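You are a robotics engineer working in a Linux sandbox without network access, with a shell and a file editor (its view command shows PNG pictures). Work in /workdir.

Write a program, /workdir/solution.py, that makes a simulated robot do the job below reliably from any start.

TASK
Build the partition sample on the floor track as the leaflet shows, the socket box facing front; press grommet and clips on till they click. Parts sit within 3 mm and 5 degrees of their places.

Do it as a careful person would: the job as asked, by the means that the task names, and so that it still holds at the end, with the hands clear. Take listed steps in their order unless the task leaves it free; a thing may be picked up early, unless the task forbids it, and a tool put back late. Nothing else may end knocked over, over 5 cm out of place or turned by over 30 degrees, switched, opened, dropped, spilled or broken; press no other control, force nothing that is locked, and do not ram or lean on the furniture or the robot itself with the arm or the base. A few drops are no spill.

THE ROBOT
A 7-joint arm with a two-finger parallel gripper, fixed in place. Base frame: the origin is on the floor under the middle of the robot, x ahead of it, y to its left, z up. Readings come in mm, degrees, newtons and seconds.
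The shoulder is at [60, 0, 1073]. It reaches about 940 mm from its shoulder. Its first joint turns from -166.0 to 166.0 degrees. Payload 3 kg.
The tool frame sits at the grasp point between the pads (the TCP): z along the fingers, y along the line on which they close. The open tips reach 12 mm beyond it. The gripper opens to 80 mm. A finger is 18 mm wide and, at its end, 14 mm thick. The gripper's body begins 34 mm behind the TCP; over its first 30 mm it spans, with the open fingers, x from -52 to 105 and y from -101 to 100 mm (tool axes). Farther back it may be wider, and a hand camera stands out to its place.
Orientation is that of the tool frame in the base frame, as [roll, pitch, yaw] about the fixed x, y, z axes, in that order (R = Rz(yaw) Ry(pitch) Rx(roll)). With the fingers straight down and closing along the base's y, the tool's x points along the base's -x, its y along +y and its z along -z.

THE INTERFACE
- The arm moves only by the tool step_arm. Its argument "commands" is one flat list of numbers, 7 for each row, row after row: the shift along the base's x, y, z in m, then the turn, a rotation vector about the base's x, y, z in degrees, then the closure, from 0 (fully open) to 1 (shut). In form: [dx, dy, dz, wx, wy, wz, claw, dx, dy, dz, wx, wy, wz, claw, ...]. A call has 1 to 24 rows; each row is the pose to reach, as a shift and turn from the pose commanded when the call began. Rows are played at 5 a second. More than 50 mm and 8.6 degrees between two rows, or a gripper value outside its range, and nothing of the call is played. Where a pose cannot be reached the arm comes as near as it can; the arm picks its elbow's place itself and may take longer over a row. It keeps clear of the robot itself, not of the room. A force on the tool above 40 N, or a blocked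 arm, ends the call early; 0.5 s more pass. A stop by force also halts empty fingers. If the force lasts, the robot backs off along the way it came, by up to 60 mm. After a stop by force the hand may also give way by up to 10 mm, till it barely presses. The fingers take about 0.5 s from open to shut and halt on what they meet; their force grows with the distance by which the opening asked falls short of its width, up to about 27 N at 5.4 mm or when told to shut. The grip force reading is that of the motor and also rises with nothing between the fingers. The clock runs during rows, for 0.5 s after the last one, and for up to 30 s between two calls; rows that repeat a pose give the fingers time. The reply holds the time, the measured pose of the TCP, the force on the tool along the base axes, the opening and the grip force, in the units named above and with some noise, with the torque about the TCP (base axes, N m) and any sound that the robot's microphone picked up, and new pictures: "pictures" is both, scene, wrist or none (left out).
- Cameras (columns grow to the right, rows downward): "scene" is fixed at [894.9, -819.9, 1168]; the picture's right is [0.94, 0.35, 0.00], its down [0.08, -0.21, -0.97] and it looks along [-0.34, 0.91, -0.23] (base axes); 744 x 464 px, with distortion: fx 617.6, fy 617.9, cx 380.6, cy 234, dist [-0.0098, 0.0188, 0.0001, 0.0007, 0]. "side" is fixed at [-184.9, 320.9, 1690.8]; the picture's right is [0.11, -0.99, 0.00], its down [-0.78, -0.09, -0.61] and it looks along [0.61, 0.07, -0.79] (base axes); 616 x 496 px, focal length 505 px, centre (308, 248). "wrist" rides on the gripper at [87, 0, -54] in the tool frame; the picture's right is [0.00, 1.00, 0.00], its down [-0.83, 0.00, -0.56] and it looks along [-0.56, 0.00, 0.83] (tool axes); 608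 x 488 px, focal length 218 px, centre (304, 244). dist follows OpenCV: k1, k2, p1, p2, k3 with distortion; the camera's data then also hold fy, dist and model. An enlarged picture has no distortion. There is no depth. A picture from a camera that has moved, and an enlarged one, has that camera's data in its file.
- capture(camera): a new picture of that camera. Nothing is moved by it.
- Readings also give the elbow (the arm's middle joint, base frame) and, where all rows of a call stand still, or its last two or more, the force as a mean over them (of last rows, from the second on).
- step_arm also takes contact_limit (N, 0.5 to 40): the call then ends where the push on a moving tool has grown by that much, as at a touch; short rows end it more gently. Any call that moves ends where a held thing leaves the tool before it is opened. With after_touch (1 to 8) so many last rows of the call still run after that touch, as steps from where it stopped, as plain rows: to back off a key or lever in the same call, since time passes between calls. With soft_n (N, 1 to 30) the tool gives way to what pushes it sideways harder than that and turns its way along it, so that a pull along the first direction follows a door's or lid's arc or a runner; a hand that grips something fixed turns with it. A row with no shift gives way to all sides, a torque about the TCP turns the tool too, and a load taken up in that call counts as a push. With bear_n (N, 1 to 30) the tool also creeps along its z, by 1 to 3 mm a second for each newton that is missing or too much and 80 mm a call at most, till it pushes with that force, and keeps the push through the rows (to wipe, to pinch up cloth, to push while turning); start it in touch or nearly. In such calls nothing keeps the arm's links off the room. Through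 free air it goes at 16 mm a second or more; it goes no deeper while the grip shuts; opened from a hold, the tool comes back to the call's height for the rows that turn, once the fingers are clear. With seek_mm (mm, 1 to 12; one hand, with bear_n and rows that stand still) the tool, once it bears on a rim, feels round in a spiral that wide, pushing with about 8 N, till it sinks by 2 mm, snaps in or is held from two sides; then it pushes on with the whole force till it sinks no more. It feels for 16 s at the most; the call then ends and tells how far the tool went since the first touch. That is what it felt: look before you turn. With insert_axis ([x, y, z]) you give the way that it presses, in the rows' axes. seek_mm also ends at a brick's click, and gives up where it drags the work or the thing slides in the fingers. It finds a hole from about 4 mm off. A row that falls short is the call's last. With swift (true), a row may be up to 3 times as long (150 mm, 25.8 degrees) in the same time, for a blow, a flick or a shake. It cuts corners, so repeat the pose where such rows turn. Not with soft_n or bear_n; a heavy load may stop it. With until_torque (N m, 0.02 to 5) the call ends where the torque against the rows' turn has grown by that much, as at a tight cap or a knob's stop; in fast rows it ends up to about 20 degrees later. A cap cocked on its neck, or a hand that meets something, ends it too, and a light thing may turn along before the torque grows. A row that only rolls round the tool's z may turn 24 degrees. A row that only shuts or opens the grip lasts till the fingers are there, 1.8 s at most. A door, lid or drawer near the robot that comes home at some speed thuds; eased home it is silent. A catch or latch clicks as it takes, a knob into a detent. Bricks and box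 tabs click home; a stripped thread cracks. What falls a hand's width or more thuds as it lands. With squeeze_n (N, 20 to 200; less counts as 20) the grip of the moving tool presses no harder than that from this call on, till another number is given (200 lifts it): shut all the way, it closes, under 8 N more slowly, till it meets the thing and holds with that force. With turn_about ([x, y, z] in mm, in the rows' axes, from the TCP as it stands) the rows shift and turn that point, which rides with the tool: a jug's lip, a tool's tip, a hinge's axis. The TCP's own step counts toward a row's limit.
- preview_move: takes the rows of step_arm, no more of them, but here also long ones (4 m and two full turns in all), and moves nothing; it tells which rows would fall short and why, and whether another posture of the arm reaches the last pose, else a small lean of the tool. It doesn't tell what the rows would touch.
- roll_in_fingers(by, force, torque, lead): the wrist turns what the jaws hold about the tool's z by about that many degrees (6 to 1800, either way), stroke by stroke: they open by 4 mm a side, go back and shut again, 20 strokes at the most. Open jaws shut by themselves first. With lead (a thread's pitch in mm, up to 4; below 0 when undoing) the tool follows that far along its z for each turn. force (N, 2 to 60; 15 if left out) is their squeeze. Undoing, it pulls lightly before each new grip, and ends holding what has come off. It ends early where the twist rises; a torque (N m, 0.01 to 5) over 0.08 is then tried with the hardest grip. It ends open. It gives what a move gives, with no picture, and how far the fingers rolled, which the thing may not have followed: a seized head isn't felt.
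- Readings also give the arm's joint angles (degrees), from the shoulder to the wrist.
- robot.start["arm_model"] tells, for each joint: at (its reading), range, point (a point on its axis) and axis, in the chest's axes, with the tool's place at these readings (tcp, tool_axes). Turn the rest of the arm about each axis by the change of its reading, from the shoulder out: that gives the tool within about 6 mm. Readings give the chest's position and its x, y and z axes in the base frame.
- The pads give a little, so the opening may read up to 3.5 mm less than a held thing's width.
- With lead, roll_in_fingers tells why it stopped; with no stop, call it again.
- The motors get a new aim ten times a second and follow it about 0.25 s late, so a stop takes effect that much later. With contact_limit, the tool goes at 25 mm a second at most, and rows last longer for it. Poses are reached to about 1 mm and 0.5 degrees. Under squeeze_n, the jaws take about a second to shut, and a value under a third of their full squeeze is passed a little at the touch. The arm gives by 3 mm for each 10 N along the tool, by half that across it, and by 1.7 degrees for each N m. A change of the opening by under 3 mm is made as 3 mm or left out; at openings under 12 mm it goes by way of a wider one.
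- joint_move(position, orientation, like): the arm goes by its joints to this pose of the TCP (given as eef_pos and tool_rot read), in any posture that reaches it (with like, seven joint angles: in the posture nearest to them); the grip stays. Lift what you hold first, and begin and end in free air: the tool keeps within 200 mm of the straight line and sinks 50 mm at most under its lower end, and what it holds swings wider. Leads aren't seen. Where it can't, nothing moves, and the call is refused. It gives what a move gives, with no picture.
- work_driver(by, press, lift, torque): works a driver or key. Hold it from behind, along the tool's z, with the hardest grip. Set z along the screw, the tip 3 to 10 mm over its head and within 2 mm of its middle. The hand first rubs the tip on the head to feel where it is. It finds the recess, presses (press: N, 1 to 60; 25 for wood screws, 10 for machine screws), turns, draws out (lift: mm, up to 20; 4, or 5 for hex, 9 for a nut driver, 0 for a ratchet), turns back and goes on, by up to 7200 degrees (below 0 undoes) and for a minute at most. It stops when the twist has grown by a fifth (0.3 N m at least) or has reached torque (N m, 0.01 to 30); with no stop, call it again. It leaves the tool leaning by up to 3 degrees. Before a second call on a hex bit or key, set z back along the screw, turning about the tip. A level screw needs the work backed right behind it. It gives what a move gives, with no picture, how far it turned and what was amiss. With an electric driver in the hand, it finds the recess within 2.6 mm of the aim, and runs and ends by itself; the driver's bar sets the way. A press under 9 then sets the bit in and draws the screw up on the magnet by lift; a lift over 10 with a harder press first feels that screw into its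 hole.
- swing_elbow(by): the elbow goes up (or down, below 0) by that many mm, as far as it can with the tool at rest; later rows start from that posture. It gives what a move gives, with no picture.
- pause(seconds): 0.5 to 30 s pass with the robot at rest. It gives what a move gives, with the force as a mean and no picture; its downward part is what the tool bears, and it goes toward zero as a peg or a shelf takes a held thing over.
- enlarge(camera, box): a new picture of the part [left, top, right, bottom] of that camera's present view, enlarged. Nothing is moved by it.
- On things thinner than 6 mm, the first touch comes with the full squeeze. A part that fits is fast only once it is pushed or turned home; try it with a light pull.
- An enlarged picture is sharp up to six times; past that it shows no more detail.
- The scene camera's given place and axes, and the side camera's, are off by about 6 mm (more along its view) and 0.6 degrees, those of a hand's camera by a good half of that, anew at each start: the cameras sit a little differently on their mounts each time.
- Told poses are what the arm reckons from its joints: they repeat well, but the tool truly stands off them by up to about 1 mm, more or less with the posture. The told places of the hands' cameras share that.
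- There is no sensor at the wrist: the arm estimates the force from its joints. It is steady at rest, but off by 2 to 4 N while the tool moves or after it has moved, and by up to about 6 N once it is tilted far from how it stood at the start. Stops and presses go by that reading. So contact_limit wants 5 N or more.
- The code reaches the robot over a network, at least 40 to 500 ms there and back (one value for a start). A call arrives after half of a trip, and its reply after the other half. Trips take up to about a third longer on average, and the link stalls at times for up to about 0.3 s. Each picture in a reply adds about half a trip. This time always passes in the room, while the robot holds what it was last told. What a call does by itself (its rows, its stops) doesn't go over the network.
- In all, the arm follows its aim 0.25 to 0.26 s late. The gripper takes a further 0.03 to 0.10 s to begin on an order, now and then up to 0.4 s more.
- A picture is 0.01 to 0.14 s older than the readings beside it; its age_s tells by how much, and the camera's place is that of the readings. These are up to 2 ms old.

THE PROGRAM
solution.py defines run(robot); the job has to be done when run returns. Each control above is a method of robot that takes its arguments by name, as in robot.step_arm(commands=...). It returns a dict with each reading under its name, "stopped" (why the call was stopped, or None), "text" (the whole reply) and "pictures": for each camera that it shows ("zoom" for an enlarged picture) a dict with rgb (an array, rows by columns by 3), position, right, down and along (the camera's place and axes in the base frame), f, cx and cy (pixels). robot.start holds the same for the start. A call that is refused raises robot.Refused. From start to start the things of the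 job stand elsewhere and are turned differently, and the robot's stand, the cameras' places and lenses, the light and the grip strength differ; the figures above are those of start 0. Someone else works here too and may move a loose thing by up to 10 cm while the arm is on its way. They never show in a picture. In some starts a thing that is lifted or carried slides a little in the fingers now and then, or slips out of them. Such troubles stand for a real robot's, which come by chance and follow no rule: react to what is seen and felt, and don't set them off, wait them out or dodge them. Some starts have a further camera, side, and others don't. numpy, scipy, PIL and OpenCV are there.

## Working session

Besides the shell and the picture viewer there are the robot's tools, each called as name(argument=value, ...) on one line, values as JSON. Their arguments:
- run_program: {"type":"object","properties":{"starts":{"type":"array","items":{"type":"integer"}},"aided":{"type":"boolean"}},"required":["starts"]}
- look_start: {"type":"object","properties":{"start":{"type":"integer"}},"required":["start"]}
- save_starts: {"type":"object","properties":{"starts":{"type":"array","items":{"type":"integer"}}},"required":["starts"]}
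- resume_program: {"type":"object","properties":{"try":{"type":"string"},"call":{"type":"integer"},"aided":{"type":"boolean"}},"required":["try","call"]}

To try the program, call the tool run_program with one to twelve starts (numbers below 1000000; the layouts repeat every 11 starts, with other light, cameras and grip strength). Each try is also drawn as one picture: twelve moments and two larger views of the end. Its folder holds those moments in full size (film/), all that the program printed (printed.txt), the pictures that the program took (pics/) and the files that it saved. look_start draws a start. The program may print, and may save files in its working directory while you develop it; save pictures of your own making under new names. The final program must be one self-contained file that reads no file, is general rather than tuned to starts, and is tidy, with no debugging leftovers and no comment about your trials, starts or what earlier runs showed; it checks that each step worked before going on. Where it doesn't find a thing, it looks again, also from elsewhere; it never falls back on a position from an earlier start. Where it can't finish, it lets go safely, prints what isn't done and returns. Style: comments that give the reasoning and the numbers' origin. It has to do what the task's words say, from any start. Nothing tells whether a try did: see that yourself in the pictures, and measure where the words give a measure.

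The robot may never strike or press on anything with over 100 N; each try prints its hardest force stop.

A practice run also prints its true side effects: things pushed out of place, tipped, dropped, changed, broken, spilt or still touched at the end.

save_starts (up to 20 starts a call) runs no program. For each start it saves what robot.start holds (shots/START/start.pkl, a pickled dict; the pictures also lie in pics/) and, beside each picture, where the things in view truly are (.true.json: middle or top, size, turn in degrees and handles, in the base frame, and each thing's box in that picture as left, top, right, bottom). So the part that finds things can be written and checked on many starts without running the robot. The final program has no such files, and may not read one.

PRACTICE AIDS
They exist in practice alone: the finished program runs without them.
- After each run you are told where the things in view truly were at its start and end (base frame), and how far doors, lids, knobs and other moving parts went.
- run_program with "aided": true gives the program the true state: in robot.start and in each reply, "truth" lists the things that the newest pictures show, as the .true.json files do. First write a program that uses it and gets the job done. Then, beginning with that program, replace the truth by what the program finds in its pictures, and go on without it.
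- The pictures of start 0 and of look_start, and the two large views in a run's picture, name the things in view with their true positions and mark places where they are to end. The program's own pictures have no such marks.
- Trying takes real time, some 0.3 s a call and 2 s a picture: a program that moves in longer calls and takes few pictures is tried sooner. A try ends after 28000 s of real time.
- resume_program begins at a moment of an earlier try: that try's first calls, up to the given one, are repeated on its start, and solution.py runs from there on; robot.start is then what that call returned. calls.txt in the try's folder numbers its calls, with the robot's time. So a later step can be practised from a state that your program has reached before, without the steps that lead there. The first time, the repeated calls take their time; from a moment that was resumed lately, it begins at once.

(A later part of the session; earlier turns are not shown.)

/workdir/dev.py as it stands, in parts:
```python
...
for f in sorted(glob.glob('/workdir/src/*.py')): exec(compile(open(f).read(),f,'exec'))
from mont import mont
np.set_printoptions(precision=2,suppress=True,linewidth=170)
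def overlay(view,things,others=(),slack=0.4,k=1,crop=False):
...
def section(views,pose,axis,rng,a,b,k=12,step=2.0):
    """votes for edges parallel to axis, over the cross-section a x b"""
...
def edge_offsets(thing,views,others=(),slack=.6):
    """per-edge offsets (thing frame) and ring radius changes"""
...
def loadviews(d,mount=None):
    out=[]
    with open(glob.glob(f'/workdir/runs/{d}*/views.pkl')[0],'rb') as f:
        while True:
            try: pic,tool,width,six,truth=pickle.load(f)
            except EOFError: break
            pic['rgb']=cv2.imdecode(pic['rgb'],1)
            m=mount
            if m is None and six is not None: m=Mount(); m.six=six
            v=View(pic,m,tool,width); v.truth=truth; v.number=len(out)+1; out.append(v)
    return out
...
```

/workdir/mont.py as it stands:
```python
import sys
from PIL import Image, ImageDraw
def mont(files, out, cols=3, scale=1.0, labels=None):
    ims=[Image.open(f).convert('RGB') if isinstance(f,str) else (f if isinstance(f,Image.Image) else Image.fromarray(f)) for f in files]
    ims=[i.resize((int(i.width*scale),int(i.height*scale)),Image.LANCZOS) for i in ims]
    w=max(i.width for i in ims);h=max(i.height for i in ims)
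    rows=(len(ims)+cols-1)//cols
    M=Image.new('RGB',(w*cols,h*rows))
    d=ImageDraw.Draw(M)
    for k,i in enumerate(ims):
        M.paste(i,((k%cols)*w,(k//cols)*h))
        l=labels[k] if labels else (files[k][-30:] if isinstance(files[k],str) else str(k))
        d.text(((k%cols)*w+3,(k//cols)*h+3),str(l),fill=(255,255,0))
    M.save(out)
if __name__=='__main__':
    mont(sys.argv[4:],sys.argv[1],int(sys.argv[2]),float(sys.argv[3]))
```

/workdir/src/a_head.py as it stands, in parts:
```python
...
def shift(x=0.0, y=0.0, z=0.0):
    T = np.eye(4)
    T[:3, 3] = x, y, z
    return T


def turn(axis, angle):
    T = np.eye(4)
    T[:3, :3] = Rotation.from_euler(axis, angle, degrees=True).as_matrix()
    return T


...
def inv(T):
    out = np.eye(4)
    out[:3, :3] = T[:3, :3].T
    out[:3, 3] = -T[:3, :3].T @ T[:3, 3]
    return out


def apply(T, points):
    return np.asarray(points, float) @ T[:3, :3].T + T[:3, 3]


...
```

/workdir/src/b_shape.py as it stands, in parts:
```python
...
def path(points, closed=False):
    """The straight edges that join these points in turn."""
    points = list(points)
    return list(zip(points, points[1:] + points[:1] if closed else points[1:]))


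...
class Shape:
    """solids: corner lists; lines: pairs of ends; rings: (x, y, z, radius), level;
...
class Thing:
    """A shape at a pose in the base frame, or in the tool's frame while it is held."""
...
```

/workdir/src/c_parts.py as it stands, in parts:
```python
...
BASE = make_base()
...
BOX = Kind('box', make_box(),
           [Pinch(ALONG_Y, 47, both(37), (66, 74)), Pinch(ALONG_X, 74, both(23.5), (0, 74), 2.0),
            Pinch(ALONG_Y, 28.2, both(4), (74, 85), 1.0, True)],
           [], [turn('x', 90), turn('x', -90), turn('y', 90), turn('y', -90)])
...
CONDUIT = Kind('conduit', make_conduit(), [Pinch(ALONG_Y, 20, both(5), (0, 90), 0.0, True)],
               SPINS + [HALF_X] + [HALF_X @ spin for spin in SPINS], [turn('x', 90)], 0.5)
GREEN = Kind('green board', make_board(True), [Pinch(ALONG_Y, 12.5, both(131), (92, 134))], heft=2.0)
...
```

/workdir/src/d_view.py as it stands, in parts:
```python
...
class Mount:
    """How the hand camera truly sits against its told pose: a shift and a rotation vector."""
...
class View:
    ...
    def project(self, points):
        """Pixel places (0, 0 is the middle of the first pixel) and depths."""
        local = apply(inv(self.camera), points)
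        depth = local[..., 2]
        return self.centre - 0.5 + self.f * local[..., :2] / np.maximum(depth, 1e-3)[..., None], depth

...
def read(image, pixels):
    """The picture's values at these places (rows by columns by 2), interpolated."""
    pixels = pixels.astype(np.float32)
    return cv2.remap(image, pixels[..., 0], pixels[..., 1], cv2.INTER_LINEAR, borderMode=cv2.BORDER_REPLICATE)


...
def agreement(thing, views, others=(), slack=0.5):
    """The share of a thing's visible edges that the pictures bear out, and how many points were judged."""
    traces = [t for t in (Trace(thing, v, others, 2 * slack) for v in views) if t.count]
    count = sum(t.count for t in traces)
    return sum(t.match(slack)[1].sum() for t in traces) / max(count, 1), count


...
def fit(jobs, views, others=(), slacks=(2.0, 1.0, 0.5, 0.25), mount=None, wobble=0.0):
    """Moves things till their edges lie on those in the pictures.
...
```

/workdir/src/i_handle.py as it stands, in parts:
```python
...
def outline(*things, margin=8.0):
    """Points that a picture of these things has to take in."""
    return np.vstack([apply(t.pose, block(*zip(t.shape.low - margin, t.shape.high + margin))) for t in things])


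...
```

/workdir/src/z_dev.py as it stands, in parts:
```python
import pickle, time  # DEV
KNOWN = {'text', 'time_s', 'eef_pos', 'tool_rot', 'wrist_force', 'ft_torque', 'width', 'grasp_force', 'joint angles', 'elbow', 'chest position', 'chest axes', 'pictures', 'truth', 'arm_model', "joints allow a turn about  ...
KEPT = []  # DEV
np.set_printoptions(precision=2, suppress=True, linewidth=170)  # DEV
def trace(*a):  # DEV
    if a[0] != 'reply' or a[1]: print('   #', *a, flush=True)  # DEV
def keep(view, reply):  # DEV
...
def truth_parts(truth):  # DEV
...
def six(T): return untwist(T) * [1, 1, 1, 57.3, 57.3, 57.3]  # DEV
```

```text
truly, at the end (base frame, mm): steel stud middle [81.0, 590.0, 805.0], turned -111.0 degrees; steel stud middle [222.0, 531.0, 805.0], turned -47.0 degrees; steel stud middle [48.0, 749.0, 805.0], turned -152.0 degrees; wool slab middle [590.0, 451.0, 793.0], turned 66.0 degrees; blue socket box middle [646.0, 364.0, 782.0], turned 10.0 degrees; head track middle [205.0, 435.0, 757.0], turned -49.0 degrees; white conduit middle [527.0, 315.0, 793.0], turned -135.0 degrees; green plasterboard middle [115.0, 787.0, 815.0], turned -45.0 degrees; pink plasterboard middle [161.0, 832.0, 815.0], turned -45.0 degrees; black grommet middle [422.0, 645.0, 748.0], turned -85.0 degrees; orange clip middle [384.0, 298.0, 751.0], turned 144.0 degrees; orange clip middle [593.0, 201.0, 751.0], turned -107.0 degrees; leaflet middle [639.0, 713.0, 873.0], turned -34.0 degrees
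   # travel 1 9 1 room 25 [ 55.4 -19.9  -6.8 129.6  -2.2  70.4   2.2]
   # reply {'mean force': [-0.64, 0.34, -0.08]}
True
   # travel 1 22 1 room 25 [ 88.5  43.3  11.   52.7 -14.3  76.9  38.2]
   # reply {'mean force': [0.52, -0.38, 0.25]}
True [-388.07  -63.7   343.2 ]
   # travel 1 7 1 room 25 [78.5 15.  11.8 92.2 -3.3 72.7 45.7]
   # reply {'mean force': [-1.66, -0.68, -0.73]}
True [-251.32 -124.51  360.3 ]
   # travel 1 10 1 room 25 [64.4 38.6  4.2 52.8  1.3 98.  23.2]
   # reply {'mean force': [-1.29, -0.23, -0.36]}
True [-80.91  57.64 366.2 ]
   # travel 1 11 1 room 25 [ 55.8 -14.5   1.7 127.5   0.6  67.2  12.2]
   # reply {'mean force': [-0.35, 0.18, -0.42]}
True [  88.52 -125.36  360.7 ]
   # travel 1 11 1 room 25 [46.5 24.6 -9.3 75.5  2.7 90.  -7.6]
   # reply {'mean force': [-0.24, -1.22, -1.01]}
True [258.79  58.35 365.6 ]
   # reply {'out of reach, approached as far as the arm can': 'row 1'}
   # elbow [ 34.1  -7.1 -15.6 119.6  -1.6  67.1 -25.7] -> [ 34.1  -7.1 -15.6 119.6  -1.7  67.2 -25.7]
   # travel 1 11 1 room 25 [ 34.1  -7.1 -15.6 119.6  -1.7  67.2 -25.7]
   # reply {'mean force': [-0.27, -0.72, -0.2]}
True [ 428.78 -125.36  360.1 ]
   # travel 1 16 1 room 25 [ 52.8  -7.4  10.8 147.4   2.5  20.1  -1.3]
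   # reply {'mean force': [0.38, -0.19, 0.77]}
True [  34.35 -108.39  233.  ]
   # travel 1 17 1 room 25 [ 47.2  27.9   0.4 102.3  32.6  62.8  55.8]
   # reply {'mean force': [-0.71, -0.69, -0.52]}
True [ 87.74  29.85 167.4 ]
   # travel 1 12 1 room 25 [ 76.2   0.3   7.9 121.7 -24.2  57.   94. ]
   # reply {'mean force': [-1.18, 1.24, -0.04]}
True [-115.2  -127.69  301.  ]
   # travel 1 25 1 room 25 [  40.3   21.1    8.5  102.6   18.1   62.7 -113.8]
   # reply {'mean force': [0.51, -0.41, -0.93]}
True [108.32  33.74 232.1 ]
   # travel 1 11 1 room 25 [ 75.6  19.8   8.   91.2 -30.6  81.9 -61.7]
   # reply {'mean force': [-1.55, -1.43, 0.3]}
True [-114.42  -37.96  325.2 ]
   # travel 1 15 1 room 25 [63.8 45.4 -0.7 67.4  0.1 87.4 -0.3]
   # reply {'mean force': [-1.01, -0.67, -2.06]}
True [-19.88  58.56 181.2 ]

start 16: the program ran to its end; ended at 74 s after 47 calls; force stops 0; side effects: none; picture: runs/010_start16/film.png
truly, at the start (base frame, mm): steel stud middle [37.0, 671.0, 805.0], turned -46.0 degrees; steel stud middle [161.0, 581.0, 805.0], turned 130.0 degrees; steel stud middle [406.0, 714.0, 805.0], turned 47.0 degrees; wool slab middle [632.0, 119.0, 793.0], turned -66.0 degrees; blue socket box middle [800.0, 156.0, 782.0], turned 179.0 degrees; head track middle [307.0, 353.0, 757.0], turned 126.0 degrees; white conduit middle [668.0, 173.0, 793.0], turned -135.0 degrees; green plasterboard middle [257.0, 646.0, 815.0], turned -45.0 degrees; pink plasterboard middle [302.0, 691.0, 815.0], turned -45.0 degrees; black grommet middle [605.0, 221.0, 748.0], turned 1.0 degrees; orange clip middle [447.0, 163.0, 751.0], turned -138.0 degrees; orange clip middle [729.0, 35.0, 751.0], turned 140.0 degrees
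truly, at the end (base frame, mm): steel stud middle [37.0, 671.0, 805.0], turned -46.0 degrees; steel stud middle [161.0, 581.0, 805.0], turned 130.0 degrees; steel stud middle [406.0, 714.0, 805.0], turned 47.0 degrees; wool slab middle [632.0, 119.0, 793.0], turned -66.0 degrees; blue socket box middle [800.0, 156.0, 782.0], turned 179.0 degrees; head track middle [307.0, 353.0, 757.0], turned 126.0 degrees; white conduit middle [668.0, 173.0, 793.0], turned -135.0 degrees; green plasterboard middle [257.0, 646.0, 815.0], turned -45.0 degrees; pink plasterboard middle [302.0, 691.0, 815.0], turned -45.0 degrees; black grommet middle [605.0, 221.0, 748.0], turned 1.0 degrees; orange clip middle [447.0, 163.0, 751.0], turned -138.0 degrees; orange clip middle [729.0, 35.0, 751.0], turned 140.0 degrees; leaflet middle [733.0, 549.0, 873.0], turned -32.0 degrees

True [-420.25   -5.65  360.2 ]
   # reply {'out of reach, approached as far as the arm can': 'row 1'}
   # elbow [ 48.5  -6.8  23.1 118.9   3.1  67.3  25. ] -> [ 48.5  -6.7  23.2 118.8   3.   67.4  25.1]
   # travel 1 9 1 room 25 [ 48.5  -6.7  23.2 118.8   3.   67.4  25.1]
   # reply {'mean force': [0.14, 2.22, 0.95]}
True [-250.19 -125.36  359.8 ]
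   # reply {'out of reach, approached as far as the arm can': 'row 1'}
   # elbow [40.  25.4 14.8 74.6 -4.6 90.8  9.6] -> [40.  25.4 14.8 74.7 -4.7 90.7  9.6]
   # travel 1 11 1 room 25 [40.  25.4 14.8 74.7 -4.7 90.7  9.6]
   # reply {'mean force': [0.33, -0.66, 0.22]}
True [-80.41  57.71 366.7 ]
   # travel 1 10 1 room 25 [ 29.9 -15.    3.  128.    0.7  66.7 -12.6]
   # reply {'mean force': [1.32, 0.64, 1.59]}
True [  89.58 -125.71  360.6 ]
   # travel 1 11 1 room 25 [ 23.9  38.1  -0.5  53.5  -3.3  97.7 -21.7]
   # reply {'mean force': [-1.29, 0.19, 0.54]}
True [259.92  58.2  366.  ]
   # travel 1 10 1 room 25 [  6.   14.   -5.   93.2   1.6  72.8 -44.1]
   # reply {'mean force': [-0.29, 0.43, 1.92]}
True [ 429.27 -125.57  360.2 ]
   # reply {'out of reach, approached as far as the arm can': 'row 1'}
   # elbow [ 29.4 -12.6  16.1 152.9   8.1  19.3  -5.7] -> [ 29.5 -12.6  16.  152.8   8.2  19.4  -5.8]
   # travel 1 17 1 room 25 [ 29.5 -12.6  16.  152.8   8.2  19.4  -5.8]
   # reply {'mean force': [1.77, 0.73, 2.24]}
True [  -1.64 -113.69  232.4 ]
   # travel 1 17 1 room 25 [ 23.6  23.6   4.7 109.3  31.6  60.6  54.8]
   # reply {'mean force': [2.14, 2.0, 1.76]}
True [ 92.69  -0.84 167.8 ]
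   # reply {'out of reach, approached as far as the arm can': 'row 1'}
   # elbow [ 50.5  -4.6  15.6 127.5 -22.8  55.8  94.5] -> [ 50.5  -4.6  15.6 127.4 -22.7  55.9  94.5]
   # travel 1 12 1 room 25 [ 50.5  -4.6  15.6 127.4 -22.7  55.9  94.5]
   # reply {'mean force': [-0.67, -0.54, -0.38]}
True [-150.63  -83.64  300.7 ]
   # travel 1 25 1 room 25 [  19.3   16.8    9.7  108.7   18.7   61.9 -115.5]
   # reply {'mean force': [0.76, 1.82, 0.26]}
True [113.55  -2.32 232.4 ]
   # reply {'out of reach, approached as far as the arm can': 'row 1'}
   # elbow [ 51.1  14.7  15.   98.8 -32.2  80.6 -59. ] -> [ 51.   14.7  15.   98.8 -32.1  80.6 -59.1]
   # travel 1 11 1 room 25 [ 51.   14.7  15.   98.8 -32.1  80.6 -59.1]
   # reply {'mean force': [1.1, -1.99, 0.3]}
True [-120.01    1.28  325.1 ]
   # travel 1 15 1 room 25 [ 43.8  60.4   1.1  42.9  -0.7 106.7   0.4]
   # reply {'mean force': [1.15, 0.01, -0.59]}
True [  1.26  92.57 167.7 ]

start 17: the program ran to its end; ended at 84 s after 46 calls; force stops 0; side effects: none; picture: runs/010_start17/film.png
truly, at the start (base frame, mm): steel stud middle [456.0, 574.0, 805.0], turned -169.0 degrees; steel stud middle [320.0, 753.0, 805.0], turned 19.0 degrees; steel stud middle [123.0, 633.0, 805.0], turned -23.0 degrees; wool slab middle [607.0, 370.0, 793.0], turned -121.0 degrees; blue socket box middle [698.0, 316.0, 782.0], turned 8.0 degrees; head track middle [288.0, 393.0, 757.0], turned -69.0 degrees; white conduit middle [597.0, 244.0, 793.0], turned -135.0 degrees; green plasterboard middle [186.0, 716.0, 815.0], turned -45.0 degrees; pink plasterboard middle [231.0, 762.0, 815.0], turned -45.0 degrees; black grommet middle [479.0, 180.0, 748.0], turned -46.0 degrees; orange clip middle [411.0,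 231.0, 751.0], turned 12.0 degrees; orange clip middle [759.0, 200.0, 751.0], turned 178.0 degrees
truly, at the end (base frame, mm): steel stud middle [456.0, 574.0, 805.0], turned -169.0 degrees; steel stud middle [320.0, 753.0, 805.0], turned 19.0 degrees; steel stud middle [123.0, 633.0, 805.0], turned -23.0 degrees; wool slab middle [607.0, 370.0, 793.0], turned -121.0 degrees; blue socket box middle [698.0, 316.0, 782.0], turned 8.0 degrees; head track middle [288.0, 393.0, 757.0], turned -69.0 degrees; white conduit middle [597.0, 244.0, 793.0], turned -135.0 degrees; green plasterboard middle [186.0, 716.0, 815.0], turned -45.0 degrees; pink plasterboard middle [231.0, 762.0, 815.0], turned -45.0 degrees; black grommet middle [479.0, 180.0, 748.0], turned -46.0 degrees; orange clip middle [411.0, 231.0, 751.0], turned 12.0 degrees; orange clip middle [759.0, 200.0, 751.0], turned 178.0 degrees; leaflet middle [670.0, 638.0, 873.0], turned -42.0 degrees
ly {'mean force': [1.68, -1.84, -0.48]}
True
   # reply {'out of reach, approached as far as the arm can': 'row 1'}
   # elbow [ 67.3  32.5  33.4  75.  -26.1  71.9  57.4] -> [ 75.9  30.   20.9  75.6 -18.7  70.1  53.9]
   # travel 1 19 1 room 25 [ 75.9  30.   20.9  75.6 -18.7  70.1  53.9]
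   # reply {'mean force': [1.43, -0.7, 0.91]}
True [-419.33  -68.08  343.1 ]
   # reply {'out of reach, approached as far as the arm can': 'row 1'}
   # elbow [ 61.2   2.7  20.7 108.5  -1.3  68.6  37.3] -> [ 61.2   2.8  20.8 108.4  -1.4  68.7  37.4]
   # travel 1 8 1 room 25 [ 61.2   2.8  20.8 108.4  -1.4  68.7  37.4]
   # reply {'mean force': [0.06, -0.37, -1.39]}
True [-248.99 -125.71  359.8 ]
   # travel 1 10 1 room 25 [52.6 29.2  9.3 68.4 -1.7 92.7 16.1]
   # reply {'mean force': [-0.96, -0.57, 0.67]}
True [-79.21  57.07 365.6 ]
   # travel 1 11 1 room 25 [ 41.3 -16.8   3.4 129.9   1.2  66.9  -0.7]
   # reply {'mean force': [0.6, 1.44, 0.17]}
True [  91.2  -126.21  360.1 ]
   # travel 1 11 1 room 25 [ 34.8  28.3  -5.2  69.6  -0.1  91.6 -15.2]
   # reply {'mean force': [0.18, -0.05, 0.18]}
True [260.91  57.21 366.4 ]
   # travel 1 10 1 room 25 [ 20.    2.7 -11.6 108.3   0.8  69.4 -36.8]
   # reply {'mean force': [1.51, 1.51, -0.33]}
True [ 430.33 -126.21  359.5 ]
   # reply {'out of reach, approached as far as the arm can': 'row 1'}
   # elbow [ 40.9 -11.4  13.7 152.    5.7  19.1  -4.1] -> [ 41.  -11.4  13.7 151.9   5.8  19.2  -4.2]
   # travel 1 17 1 room 25 [ 41.  -11.4  13.7 151.9   5.8  19.2  -4.2]
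   # reply {'mean force': [2.14, -0.86, 1.5]}
True [  19.36 -112.49  232.  ]
   # travel 1 17 1 room 25 [ 35.2  24.1   3.  108.3  31.8  60.5  55. ]
   # reply {'mean force': [-0.25, -2.41, 0.65]}
True [ 90.85  13.73 167.4 ]
   # reply {'out of reach, approached as far as the arm can': 'row 1'}
   # elbow [ 61.8  -3.7  13.7 126.4 -22.5  56.3  94.2] -> [ 61.8  -3.6  13.7 126.4 -22.5  56.2  94.2]
   # travel 1 12 1 room 25 [ 61.8  -3.6  13.7 126.4 -22.5  56.2  94.2]
   # reply {'mean force': [1.7, -0.32, 0.06]}
True [-133.8  -109.66  299.8 ]
   # travel 1 25 1 room 25 [  31.4   18.     7.2  106.9   19.4   62.2 -115.2]
   # reply {'mean force': [0.63, -0.69, 0.97]}
True [112.42  19.17 231.7 ]
   # travel 1 11 1 room 25 [ 63.3  15.9  12.   97.1 -31.7  80.9 -59.8]
   # reply {'mean force': [2.09, 0.84, -0.72]}
True [-117.53  -18.16  324.7 ]
   # travel 1 20 1 room 25 [47.8 53.1 -2.5 56.5 12.9 98.3 20.6]
   # reply {'mean force': [1.06, -0.68, 0.06]}
True [ 33.72  85.99 168.1 ]
```

```bash
cd /workdir && python3 - <<'E'
import re
s=open('src/z_dev.py').read()
s=s.replace("""    if a[0] != 'reply' or a[1]: print('   #', *a, flush=True)  # DEV""","""    if a[0] != 'reply' or a[1]: print(*a, file=open(TRACE, 'a'))  # DEV""")
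s=s.replace("KEPT = []  # DEV","KEPT = []; TRACE = 'trace.txt'  # DEV").replace("'arm_model',","'arm_model', 'mean force',")
open('src/z_dev.py','w').write(s)
s=open('dev.py').read()
s=s.replace("from mont import mont","from mont import mont\nTRACE='/dev/stdout'")
s=s.replace("f'/workdir/runs/{d}*/views.pkl'","f'/workdir/runs/{d}/views.pkl' if 'start' in d else f'/workdir/runs/{d}*/views.pkl'")
open('dev.py','w').write(s)
E
python3 -c "
from dev import *
N=[0,1,2,3,4,7,8,9,10,16,17]
mont([loadviews(f'010_start{n}')[0].rgb for n in N],'v/a.png',4,.8,N)
"
```

```text
(no output)
```

View /workdir/v/a.png

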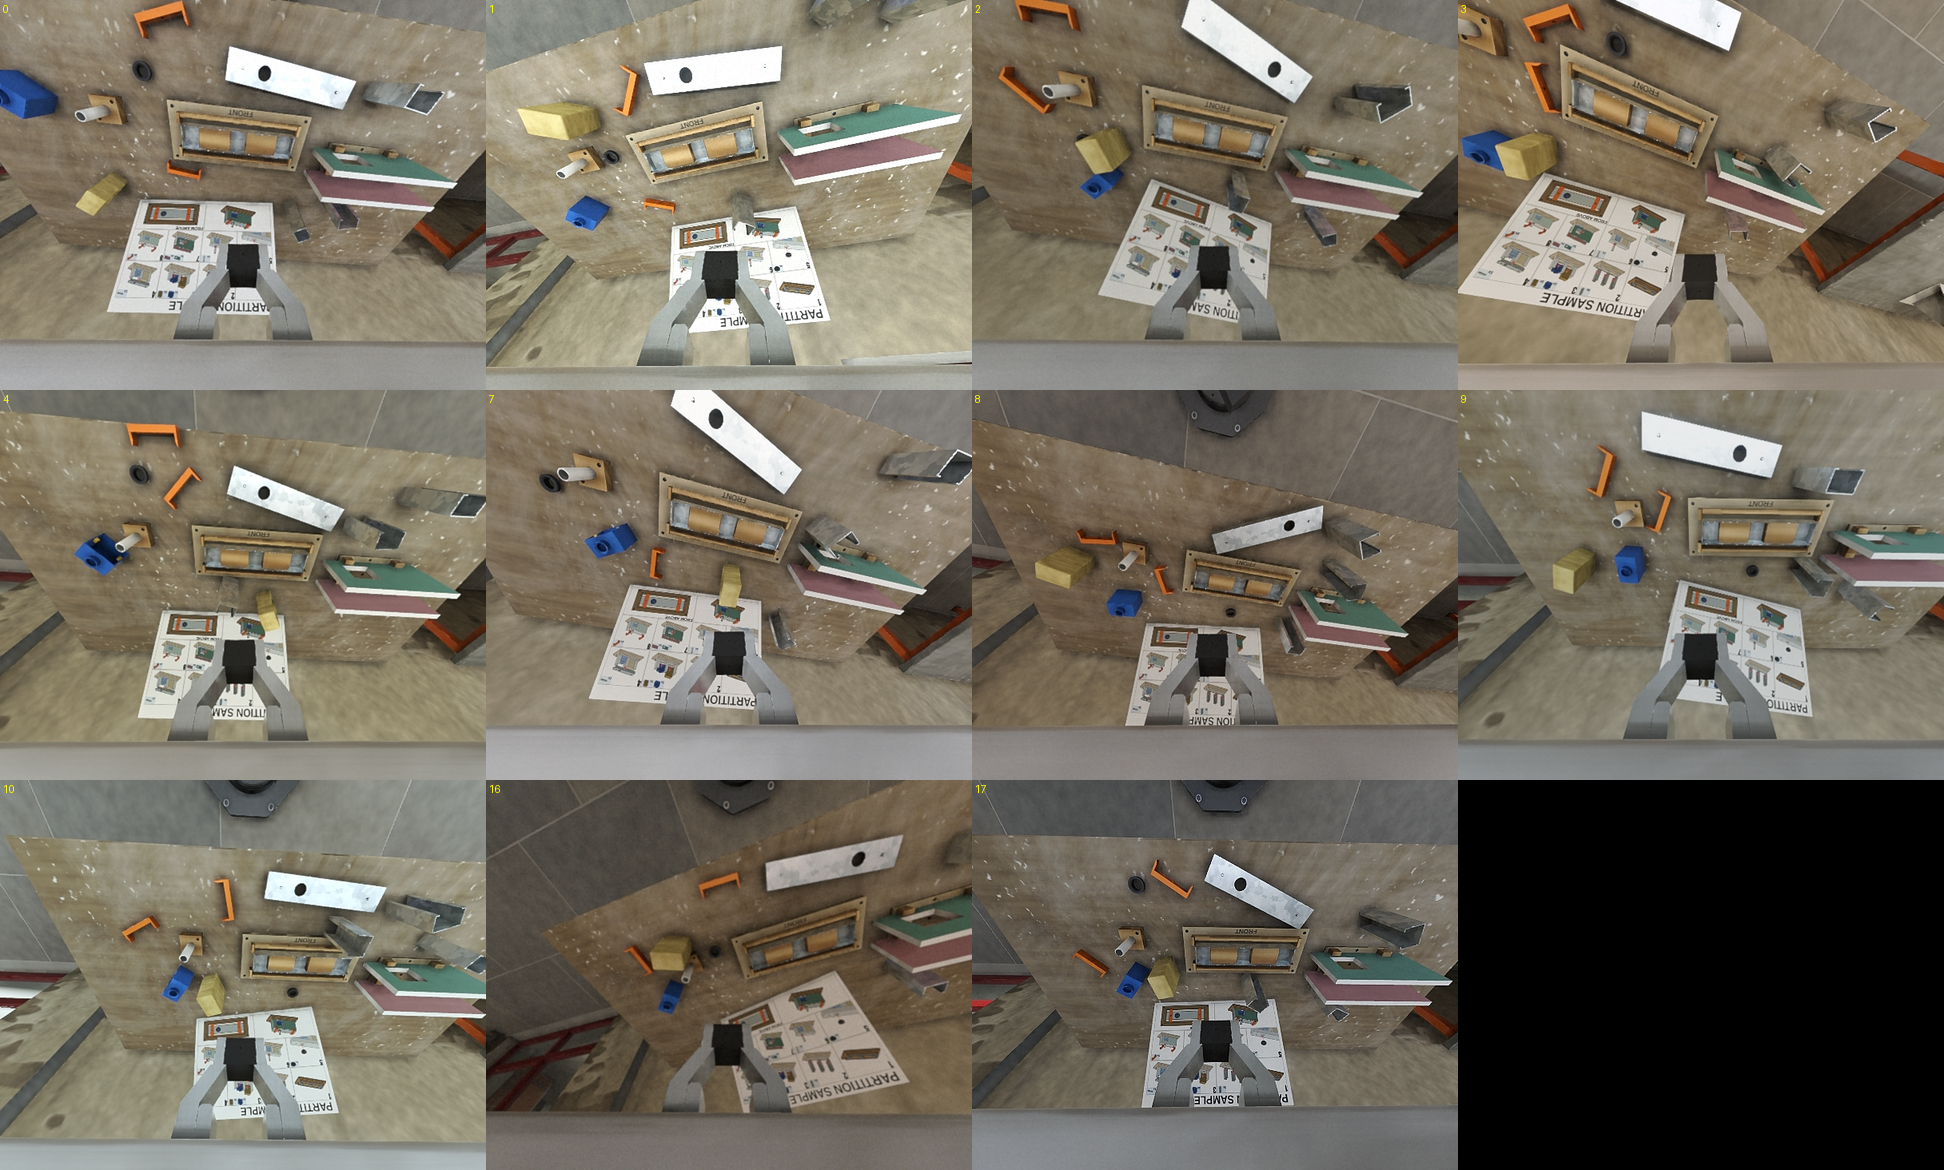

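```bash
cd /workdir && cat > t6.py <<'E'
from dev import *
N=[0,1,2,3,4,7,8,9,10,16,17]
out={}
for n in N:
    mount=Mount(); V=loadviews(f'010_start{n}',mount)
    B,tr,_=pickle.load(open(f'runs/010_start{n}/truth.pkl','rb'))
    P=truth_parts(tr); base=Thing(BASE,B)
    t=time.time()
    for k in range(3):
        fit([(base,np.eye(4),(8,8,8,.1,.1,3))],V,P,slacks=(4,2,1) if k<2 else (1,.5,.25),mount=mount,wobble=.3)
    print(n,six(inv(B)@base.pose),base.pose[:3,3],mount.six*[1,1,1,57.3,57.3,57.3],agreement(base,V,P),'%.1fs'%(time.time()-t))
    out[n]=(base.pose,mount.six,tr)
pickle.dump(out,open('cal10.pkl','wb'))
E
python3 t6.py
```

```text
0 [ 0.24  0.62 -0.13 -0.    0.07 -0.01] [410.76 410.8  757.37] [-0.19  1.84 -0.18 -0.12 -0.07 -0.24] (np.float64(0.7797094476036165), 7058) 0.9s
1 [ 0.19  0.59 -0.14 -0.15  0.02 -0.03] [250.19 530.59 757.36] [3.97 0.6  6.89 0.14 0.09 0.19] (np.float64(0.8079015405110184), 7162) 0.9s
2 [-0.19  0.66 -0.27 -0.1   0.04  0.04] [ 552.13 -339.49  757.23] [ 0.86  0.62 -1.69  0.21 -0.32 -0.1 ] (np.float64(0.7746264038046352), 6997) 0.9s
3 [-0.36 -0.13 -0.39 -0.19 -0.02 -0.05] [409.81 480.7  757.11] [ 0.16 -3.05  2.6  -0.14  0.18  0.17] (np.float64(0.7975458441890875), 6896) 0.9s
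4 [-0.29 -0.11 -0.49 -0.18 -0.02 -0.03] [480.87 551.66 757.01] [ 1.64 -1.47  0.49 -0.22  0.04  0.1 ] (np.float64(0.790861058102685), 6688) 0.9s
7 [ 0.95  0.06 -0.28 -0.07 -0.01 -0.04] [480.06  99.05 757.22] [-0.79  2.98 -0.99 -0.03  0.21 -0.12] (np.float64(0.775722881197769), 6729) 0.9s
8 [ 0.05 -0.44 -0.64 -0.16  0.08 -0.02] [338.88 551.18 756.86] [ 1.64  1.53 -2.91  0.24 -0.04  0.34] (np.float64(0.8061359071174498), 6715) 0.9s
9 [ 0.88  2.25 -2.84 -0.22 -0.02  0.46] [341.37 481.5  754.66] [-2.38  0.85  6.72 -0.22  0.13 -0.37] (np.float64(0.4428995612366206), 6778) 0.9s
10 [ 1.12 -0.32 -7.04 -0.2  -0.06 -0.58] [339.72 550.52 750.46] [ 2.98 -7.09  3.97  0.05 -0.46  0.18] (np.float64(0.5060237860302215), 6427) 0.8s
16 [ 0.32 -1.11 -0.83 -0.21 -0.04  0.07] [480.6  409.52 756.67] [ 0.55  0.83 -4.42  0.1   0.04 -0.19] (np.float64(0.6736521864514972), 6837) 0.9s
17 [ 0.23  1.08 -0.12 -0.02  0.02 -0.03] [411.08 481.14 757.38] [-1.11  2.95 -5.01  0.03  0.31  0.31] (np.float64(0.8368602944500718), 6999) 0.9s
```

```bash
cd /workdir && cat >> dev.py <<'E'
def survey_of(n):
    pose,s,tr=pickle.load(open('/workdir/cal10.pkl','rb'))[n]; mount=Mount(); mount.six=s
    return loadviews(f'010_start{n}',mount),Thing(BASE,pose),truth_parts(tr),tr
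def crop(view,points,size=300):
    px=view.project(points)[0]; c=(px.min(0)+px.max(0))/2; r=np.ptp(px,axis=0).max()/2
    k=size/2/r; M=np.array([[k,0,size/2-k*c[0]],[0,k,size/2-k*c[1]]])
    return cv2.warpAffine(view.rgb,M,(size,size),flags=cv2.INTER_CUBIC)
def ortho(view,pose,a,b,k=4):
    """picture of the plane z=0 of pose"""
    A,Bv=np.meshgrid(np.arange(a[0],a[1],1/k),np.arange(b[1],b[0],-1/k))
    px=view.project(apply(pose,np.dstack([A,Bv,0*A])))[0]
    im=np.ascontiguousarray(read(view.rgb,px)); st=10 if k>=4 else 20 if k>=2 else 50
    for x in range(int(np.ceil(a[0]/st))*st,int(a[1]),st):
        p=int((x-a[0])*k); im[::8,p]=(255,0,0); cv2.putText(im,str(x),(p-10,10),0,.35,(255,255,0))
    for y in range(int(np.floor(b[0]/st)+1)*st,int(b[1]),st):
        p=int((b[1]-y)*k); im[p,::8]=(255,0,0); cv2.putText(im,str(y),(0,p),0,.35,(255,255,0))
    return im
E
cat > t7.py <<'E'
from dev import *
V,base,P,tr=survey_of(0)
L=shift(679,575,740)@turn('z',-41)
ims=[section(V,L,0,(-200,200),(-120,120),(-10,280),k=1.6,step=8)]
g=[p for p in P if p.kind is GREEN][0]; c=[p for p in P if p.kind is CONDUIT][0]
G=base.pose@shift(-325,8,-18)
ims+=[ortho(V[1],G@shift(z=8),(-110,110),(-40,105),2.4),ortho(V[3],G@shift(z=8),(-110,110),(-40,105),2.4),ortho(V[3],G@shift(z=32),(-110,110),(-40,105),2.4)]
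C=base.pose@shift(300,-35,-18)
ims+=[section(V,C,0,(-25,25),(-45,45),(-5,45),k=6)]
V9=loadviews('009')
for v in V9:
    pass
V,base,P,tr=survey_of(4)
b=[p for p in P if p.kind is BOX][0]
ims+=[crop(v,outline(b),400) for v in (V[0],V[5],V[6])]
mont(ims,'v/a.png',4,1)
E
python3 t7.py; grep -n "box" runs/009*/printed.txt | head -12 | cut -c1-150
```

```text
59:box [ 0.36  0.52 -4.01  0.2   0.39  0.09] (np.float64(0.6938008033204616), 872)
185:===== socket box
189:   # confirm box [ 0.07 -0.15 -0.43 -0.1  -0.75  0.45] (np.float64(0.7594251672087344), 246) 39
191:   # confirm box [ 0.47  0.07  0.44 -0.03 -0.08 -0.16] (np.float64(0.666857904553231), 246) 40
193:   # grip box 47.0 46.4 19.4 [-0.8 -0.7 -0.6] off [-0.28 -0.35 -0.03 -0.13  0.24  0.48]
195:   # hold box [ 0.  -1.5  0. ] [ 0.21  0.05 -1.67  0.38 -0.03 -0.2 ] (np.float64(0.7784916498376144), 221) 41 46.4
203:   # hold box [-0.  0. -0.] [-0.98  0.21  0.41 -0.09  0.32  0.01] (np.float64(0.7033603448562756), 220) 43 46.4
208:   # down socket box height 0.9 None [ 0.8 -2.5  3.9] [ 0.2   0.21 -0.13] 46.4 0
212:   #    socket box [-0.62 -0.19 -0.69 -0.29 -0.56  0.13] (np.float64(0.6660622567087005), 183)
```

View /workdir/v/a.png

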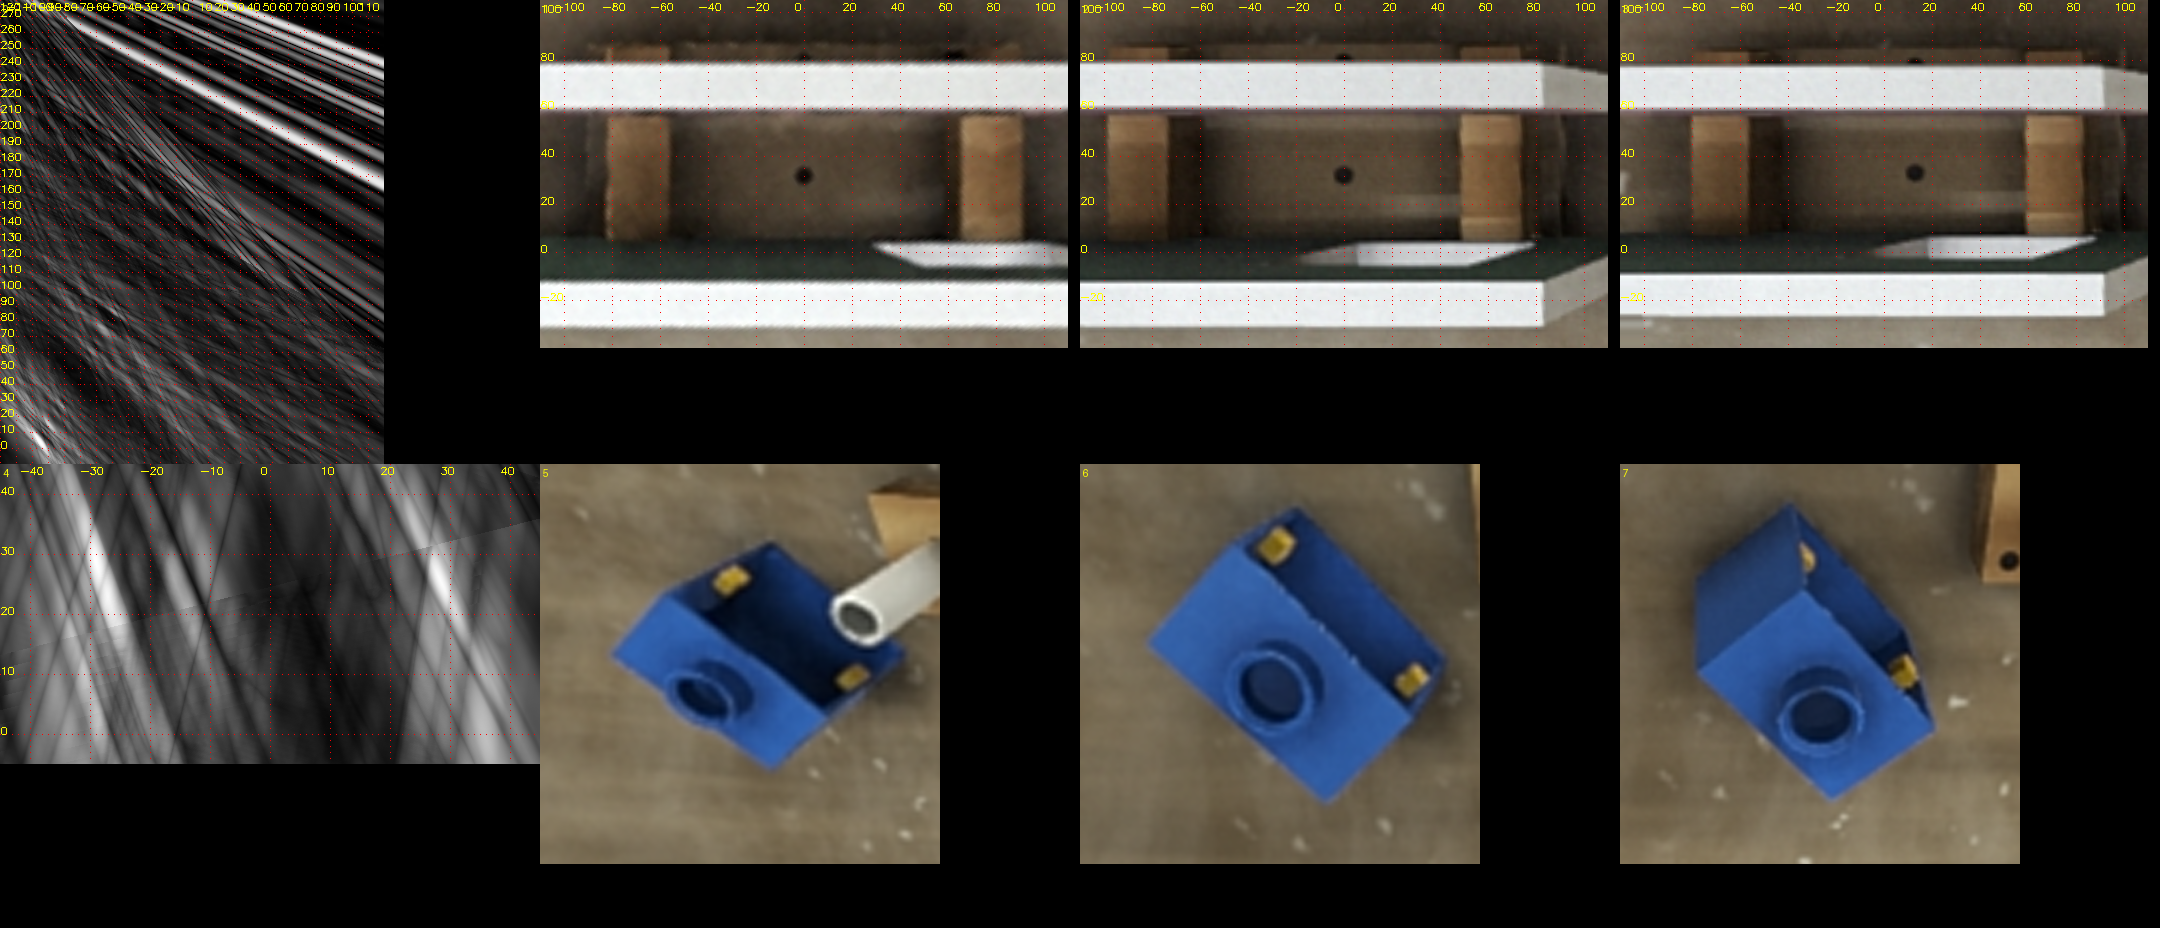

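```bash
cd /workdir && cat > t7.py <<'E'
from dev import *
ims=[]
for n,L in ((0,shift(679,575,740)@turn('z',-41)),(7,shift(814,65,740)@turn('z',-86))):
    V,base,P,tr=survey_of(n)
    pts=[(-210,-96.5,0),(210,-96.5,0),(210,37,265),(-210,37,265)]
    S=Shape([np.vstack([pts,np.array(pts)+(0,2,-1)])],path(pts,True))
    th=Thing(S,L)
    ims+=[overlay(V[k],[th],P) for k in (0,2)]
    fit([(th,np.eye(4),(2,2,1,.1,.1,1))],V,P,(4,2,1)); print(six(inv(L)@th.pose))
    edge_offsets(th,V,P,2.0)
V,base,P,tr=survey_of(4)
b=[p for p in P if p.kind is BOX][0]; fit([(b,np.eye(4),(2,2,2,.1,.1,2))],V,P)
ims+=[ortho(V[k],b.pose@shift(y=-23.5)@turn('x',90),(-50,50),(-10,90),4.8) for k in (0,5)]
mont(ims,'v/a.png',3,1)
E
python3 t7.py
```

```text
[ 0.19  1.46  2.99 -0.6   0.01  0.23]
1 line [ -0.  -96.5   0. ] x -> [  0.   -96.91   0.51]  n 1323 w 0.97 mad 0.17
2 line [210.   -29.75 132.5 ] z -> [210.19 -28.94 132.09]  n 333 w 0.77 mad 0.57
3 line [  0.  37. 265.] x -> [ -0.    38.04 267.75]  n 75 w 0.20 mad 0.16
4 line [-210.    -29.75  132.5 ] z -> [-209.99  -29.14  132.19]  n 359 w 0.92 mad 0.31
[ 0.46  0.21  2.91 -0.56 -0.11  0.38]
1 line [ -0.  -96.5   0. ] x -> [ -0.   -96.98   0.63]  n 1158 w 0.97 mad 0.21
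2 line [210.   -29.75 132.5 ] z -> [210.35 -28.89 132.07]  n 249 w 0.76 mad 0.67
3 line [  0.  37. 265.] x -> [  0.    38.06 267.86]  n 82 w 0.18 mad 0.17
4 line [-210.    -29.75  132.5 ] z -> [-210.19  -28.5   131.87]  n 236 w 0.88 mad 0.50
```

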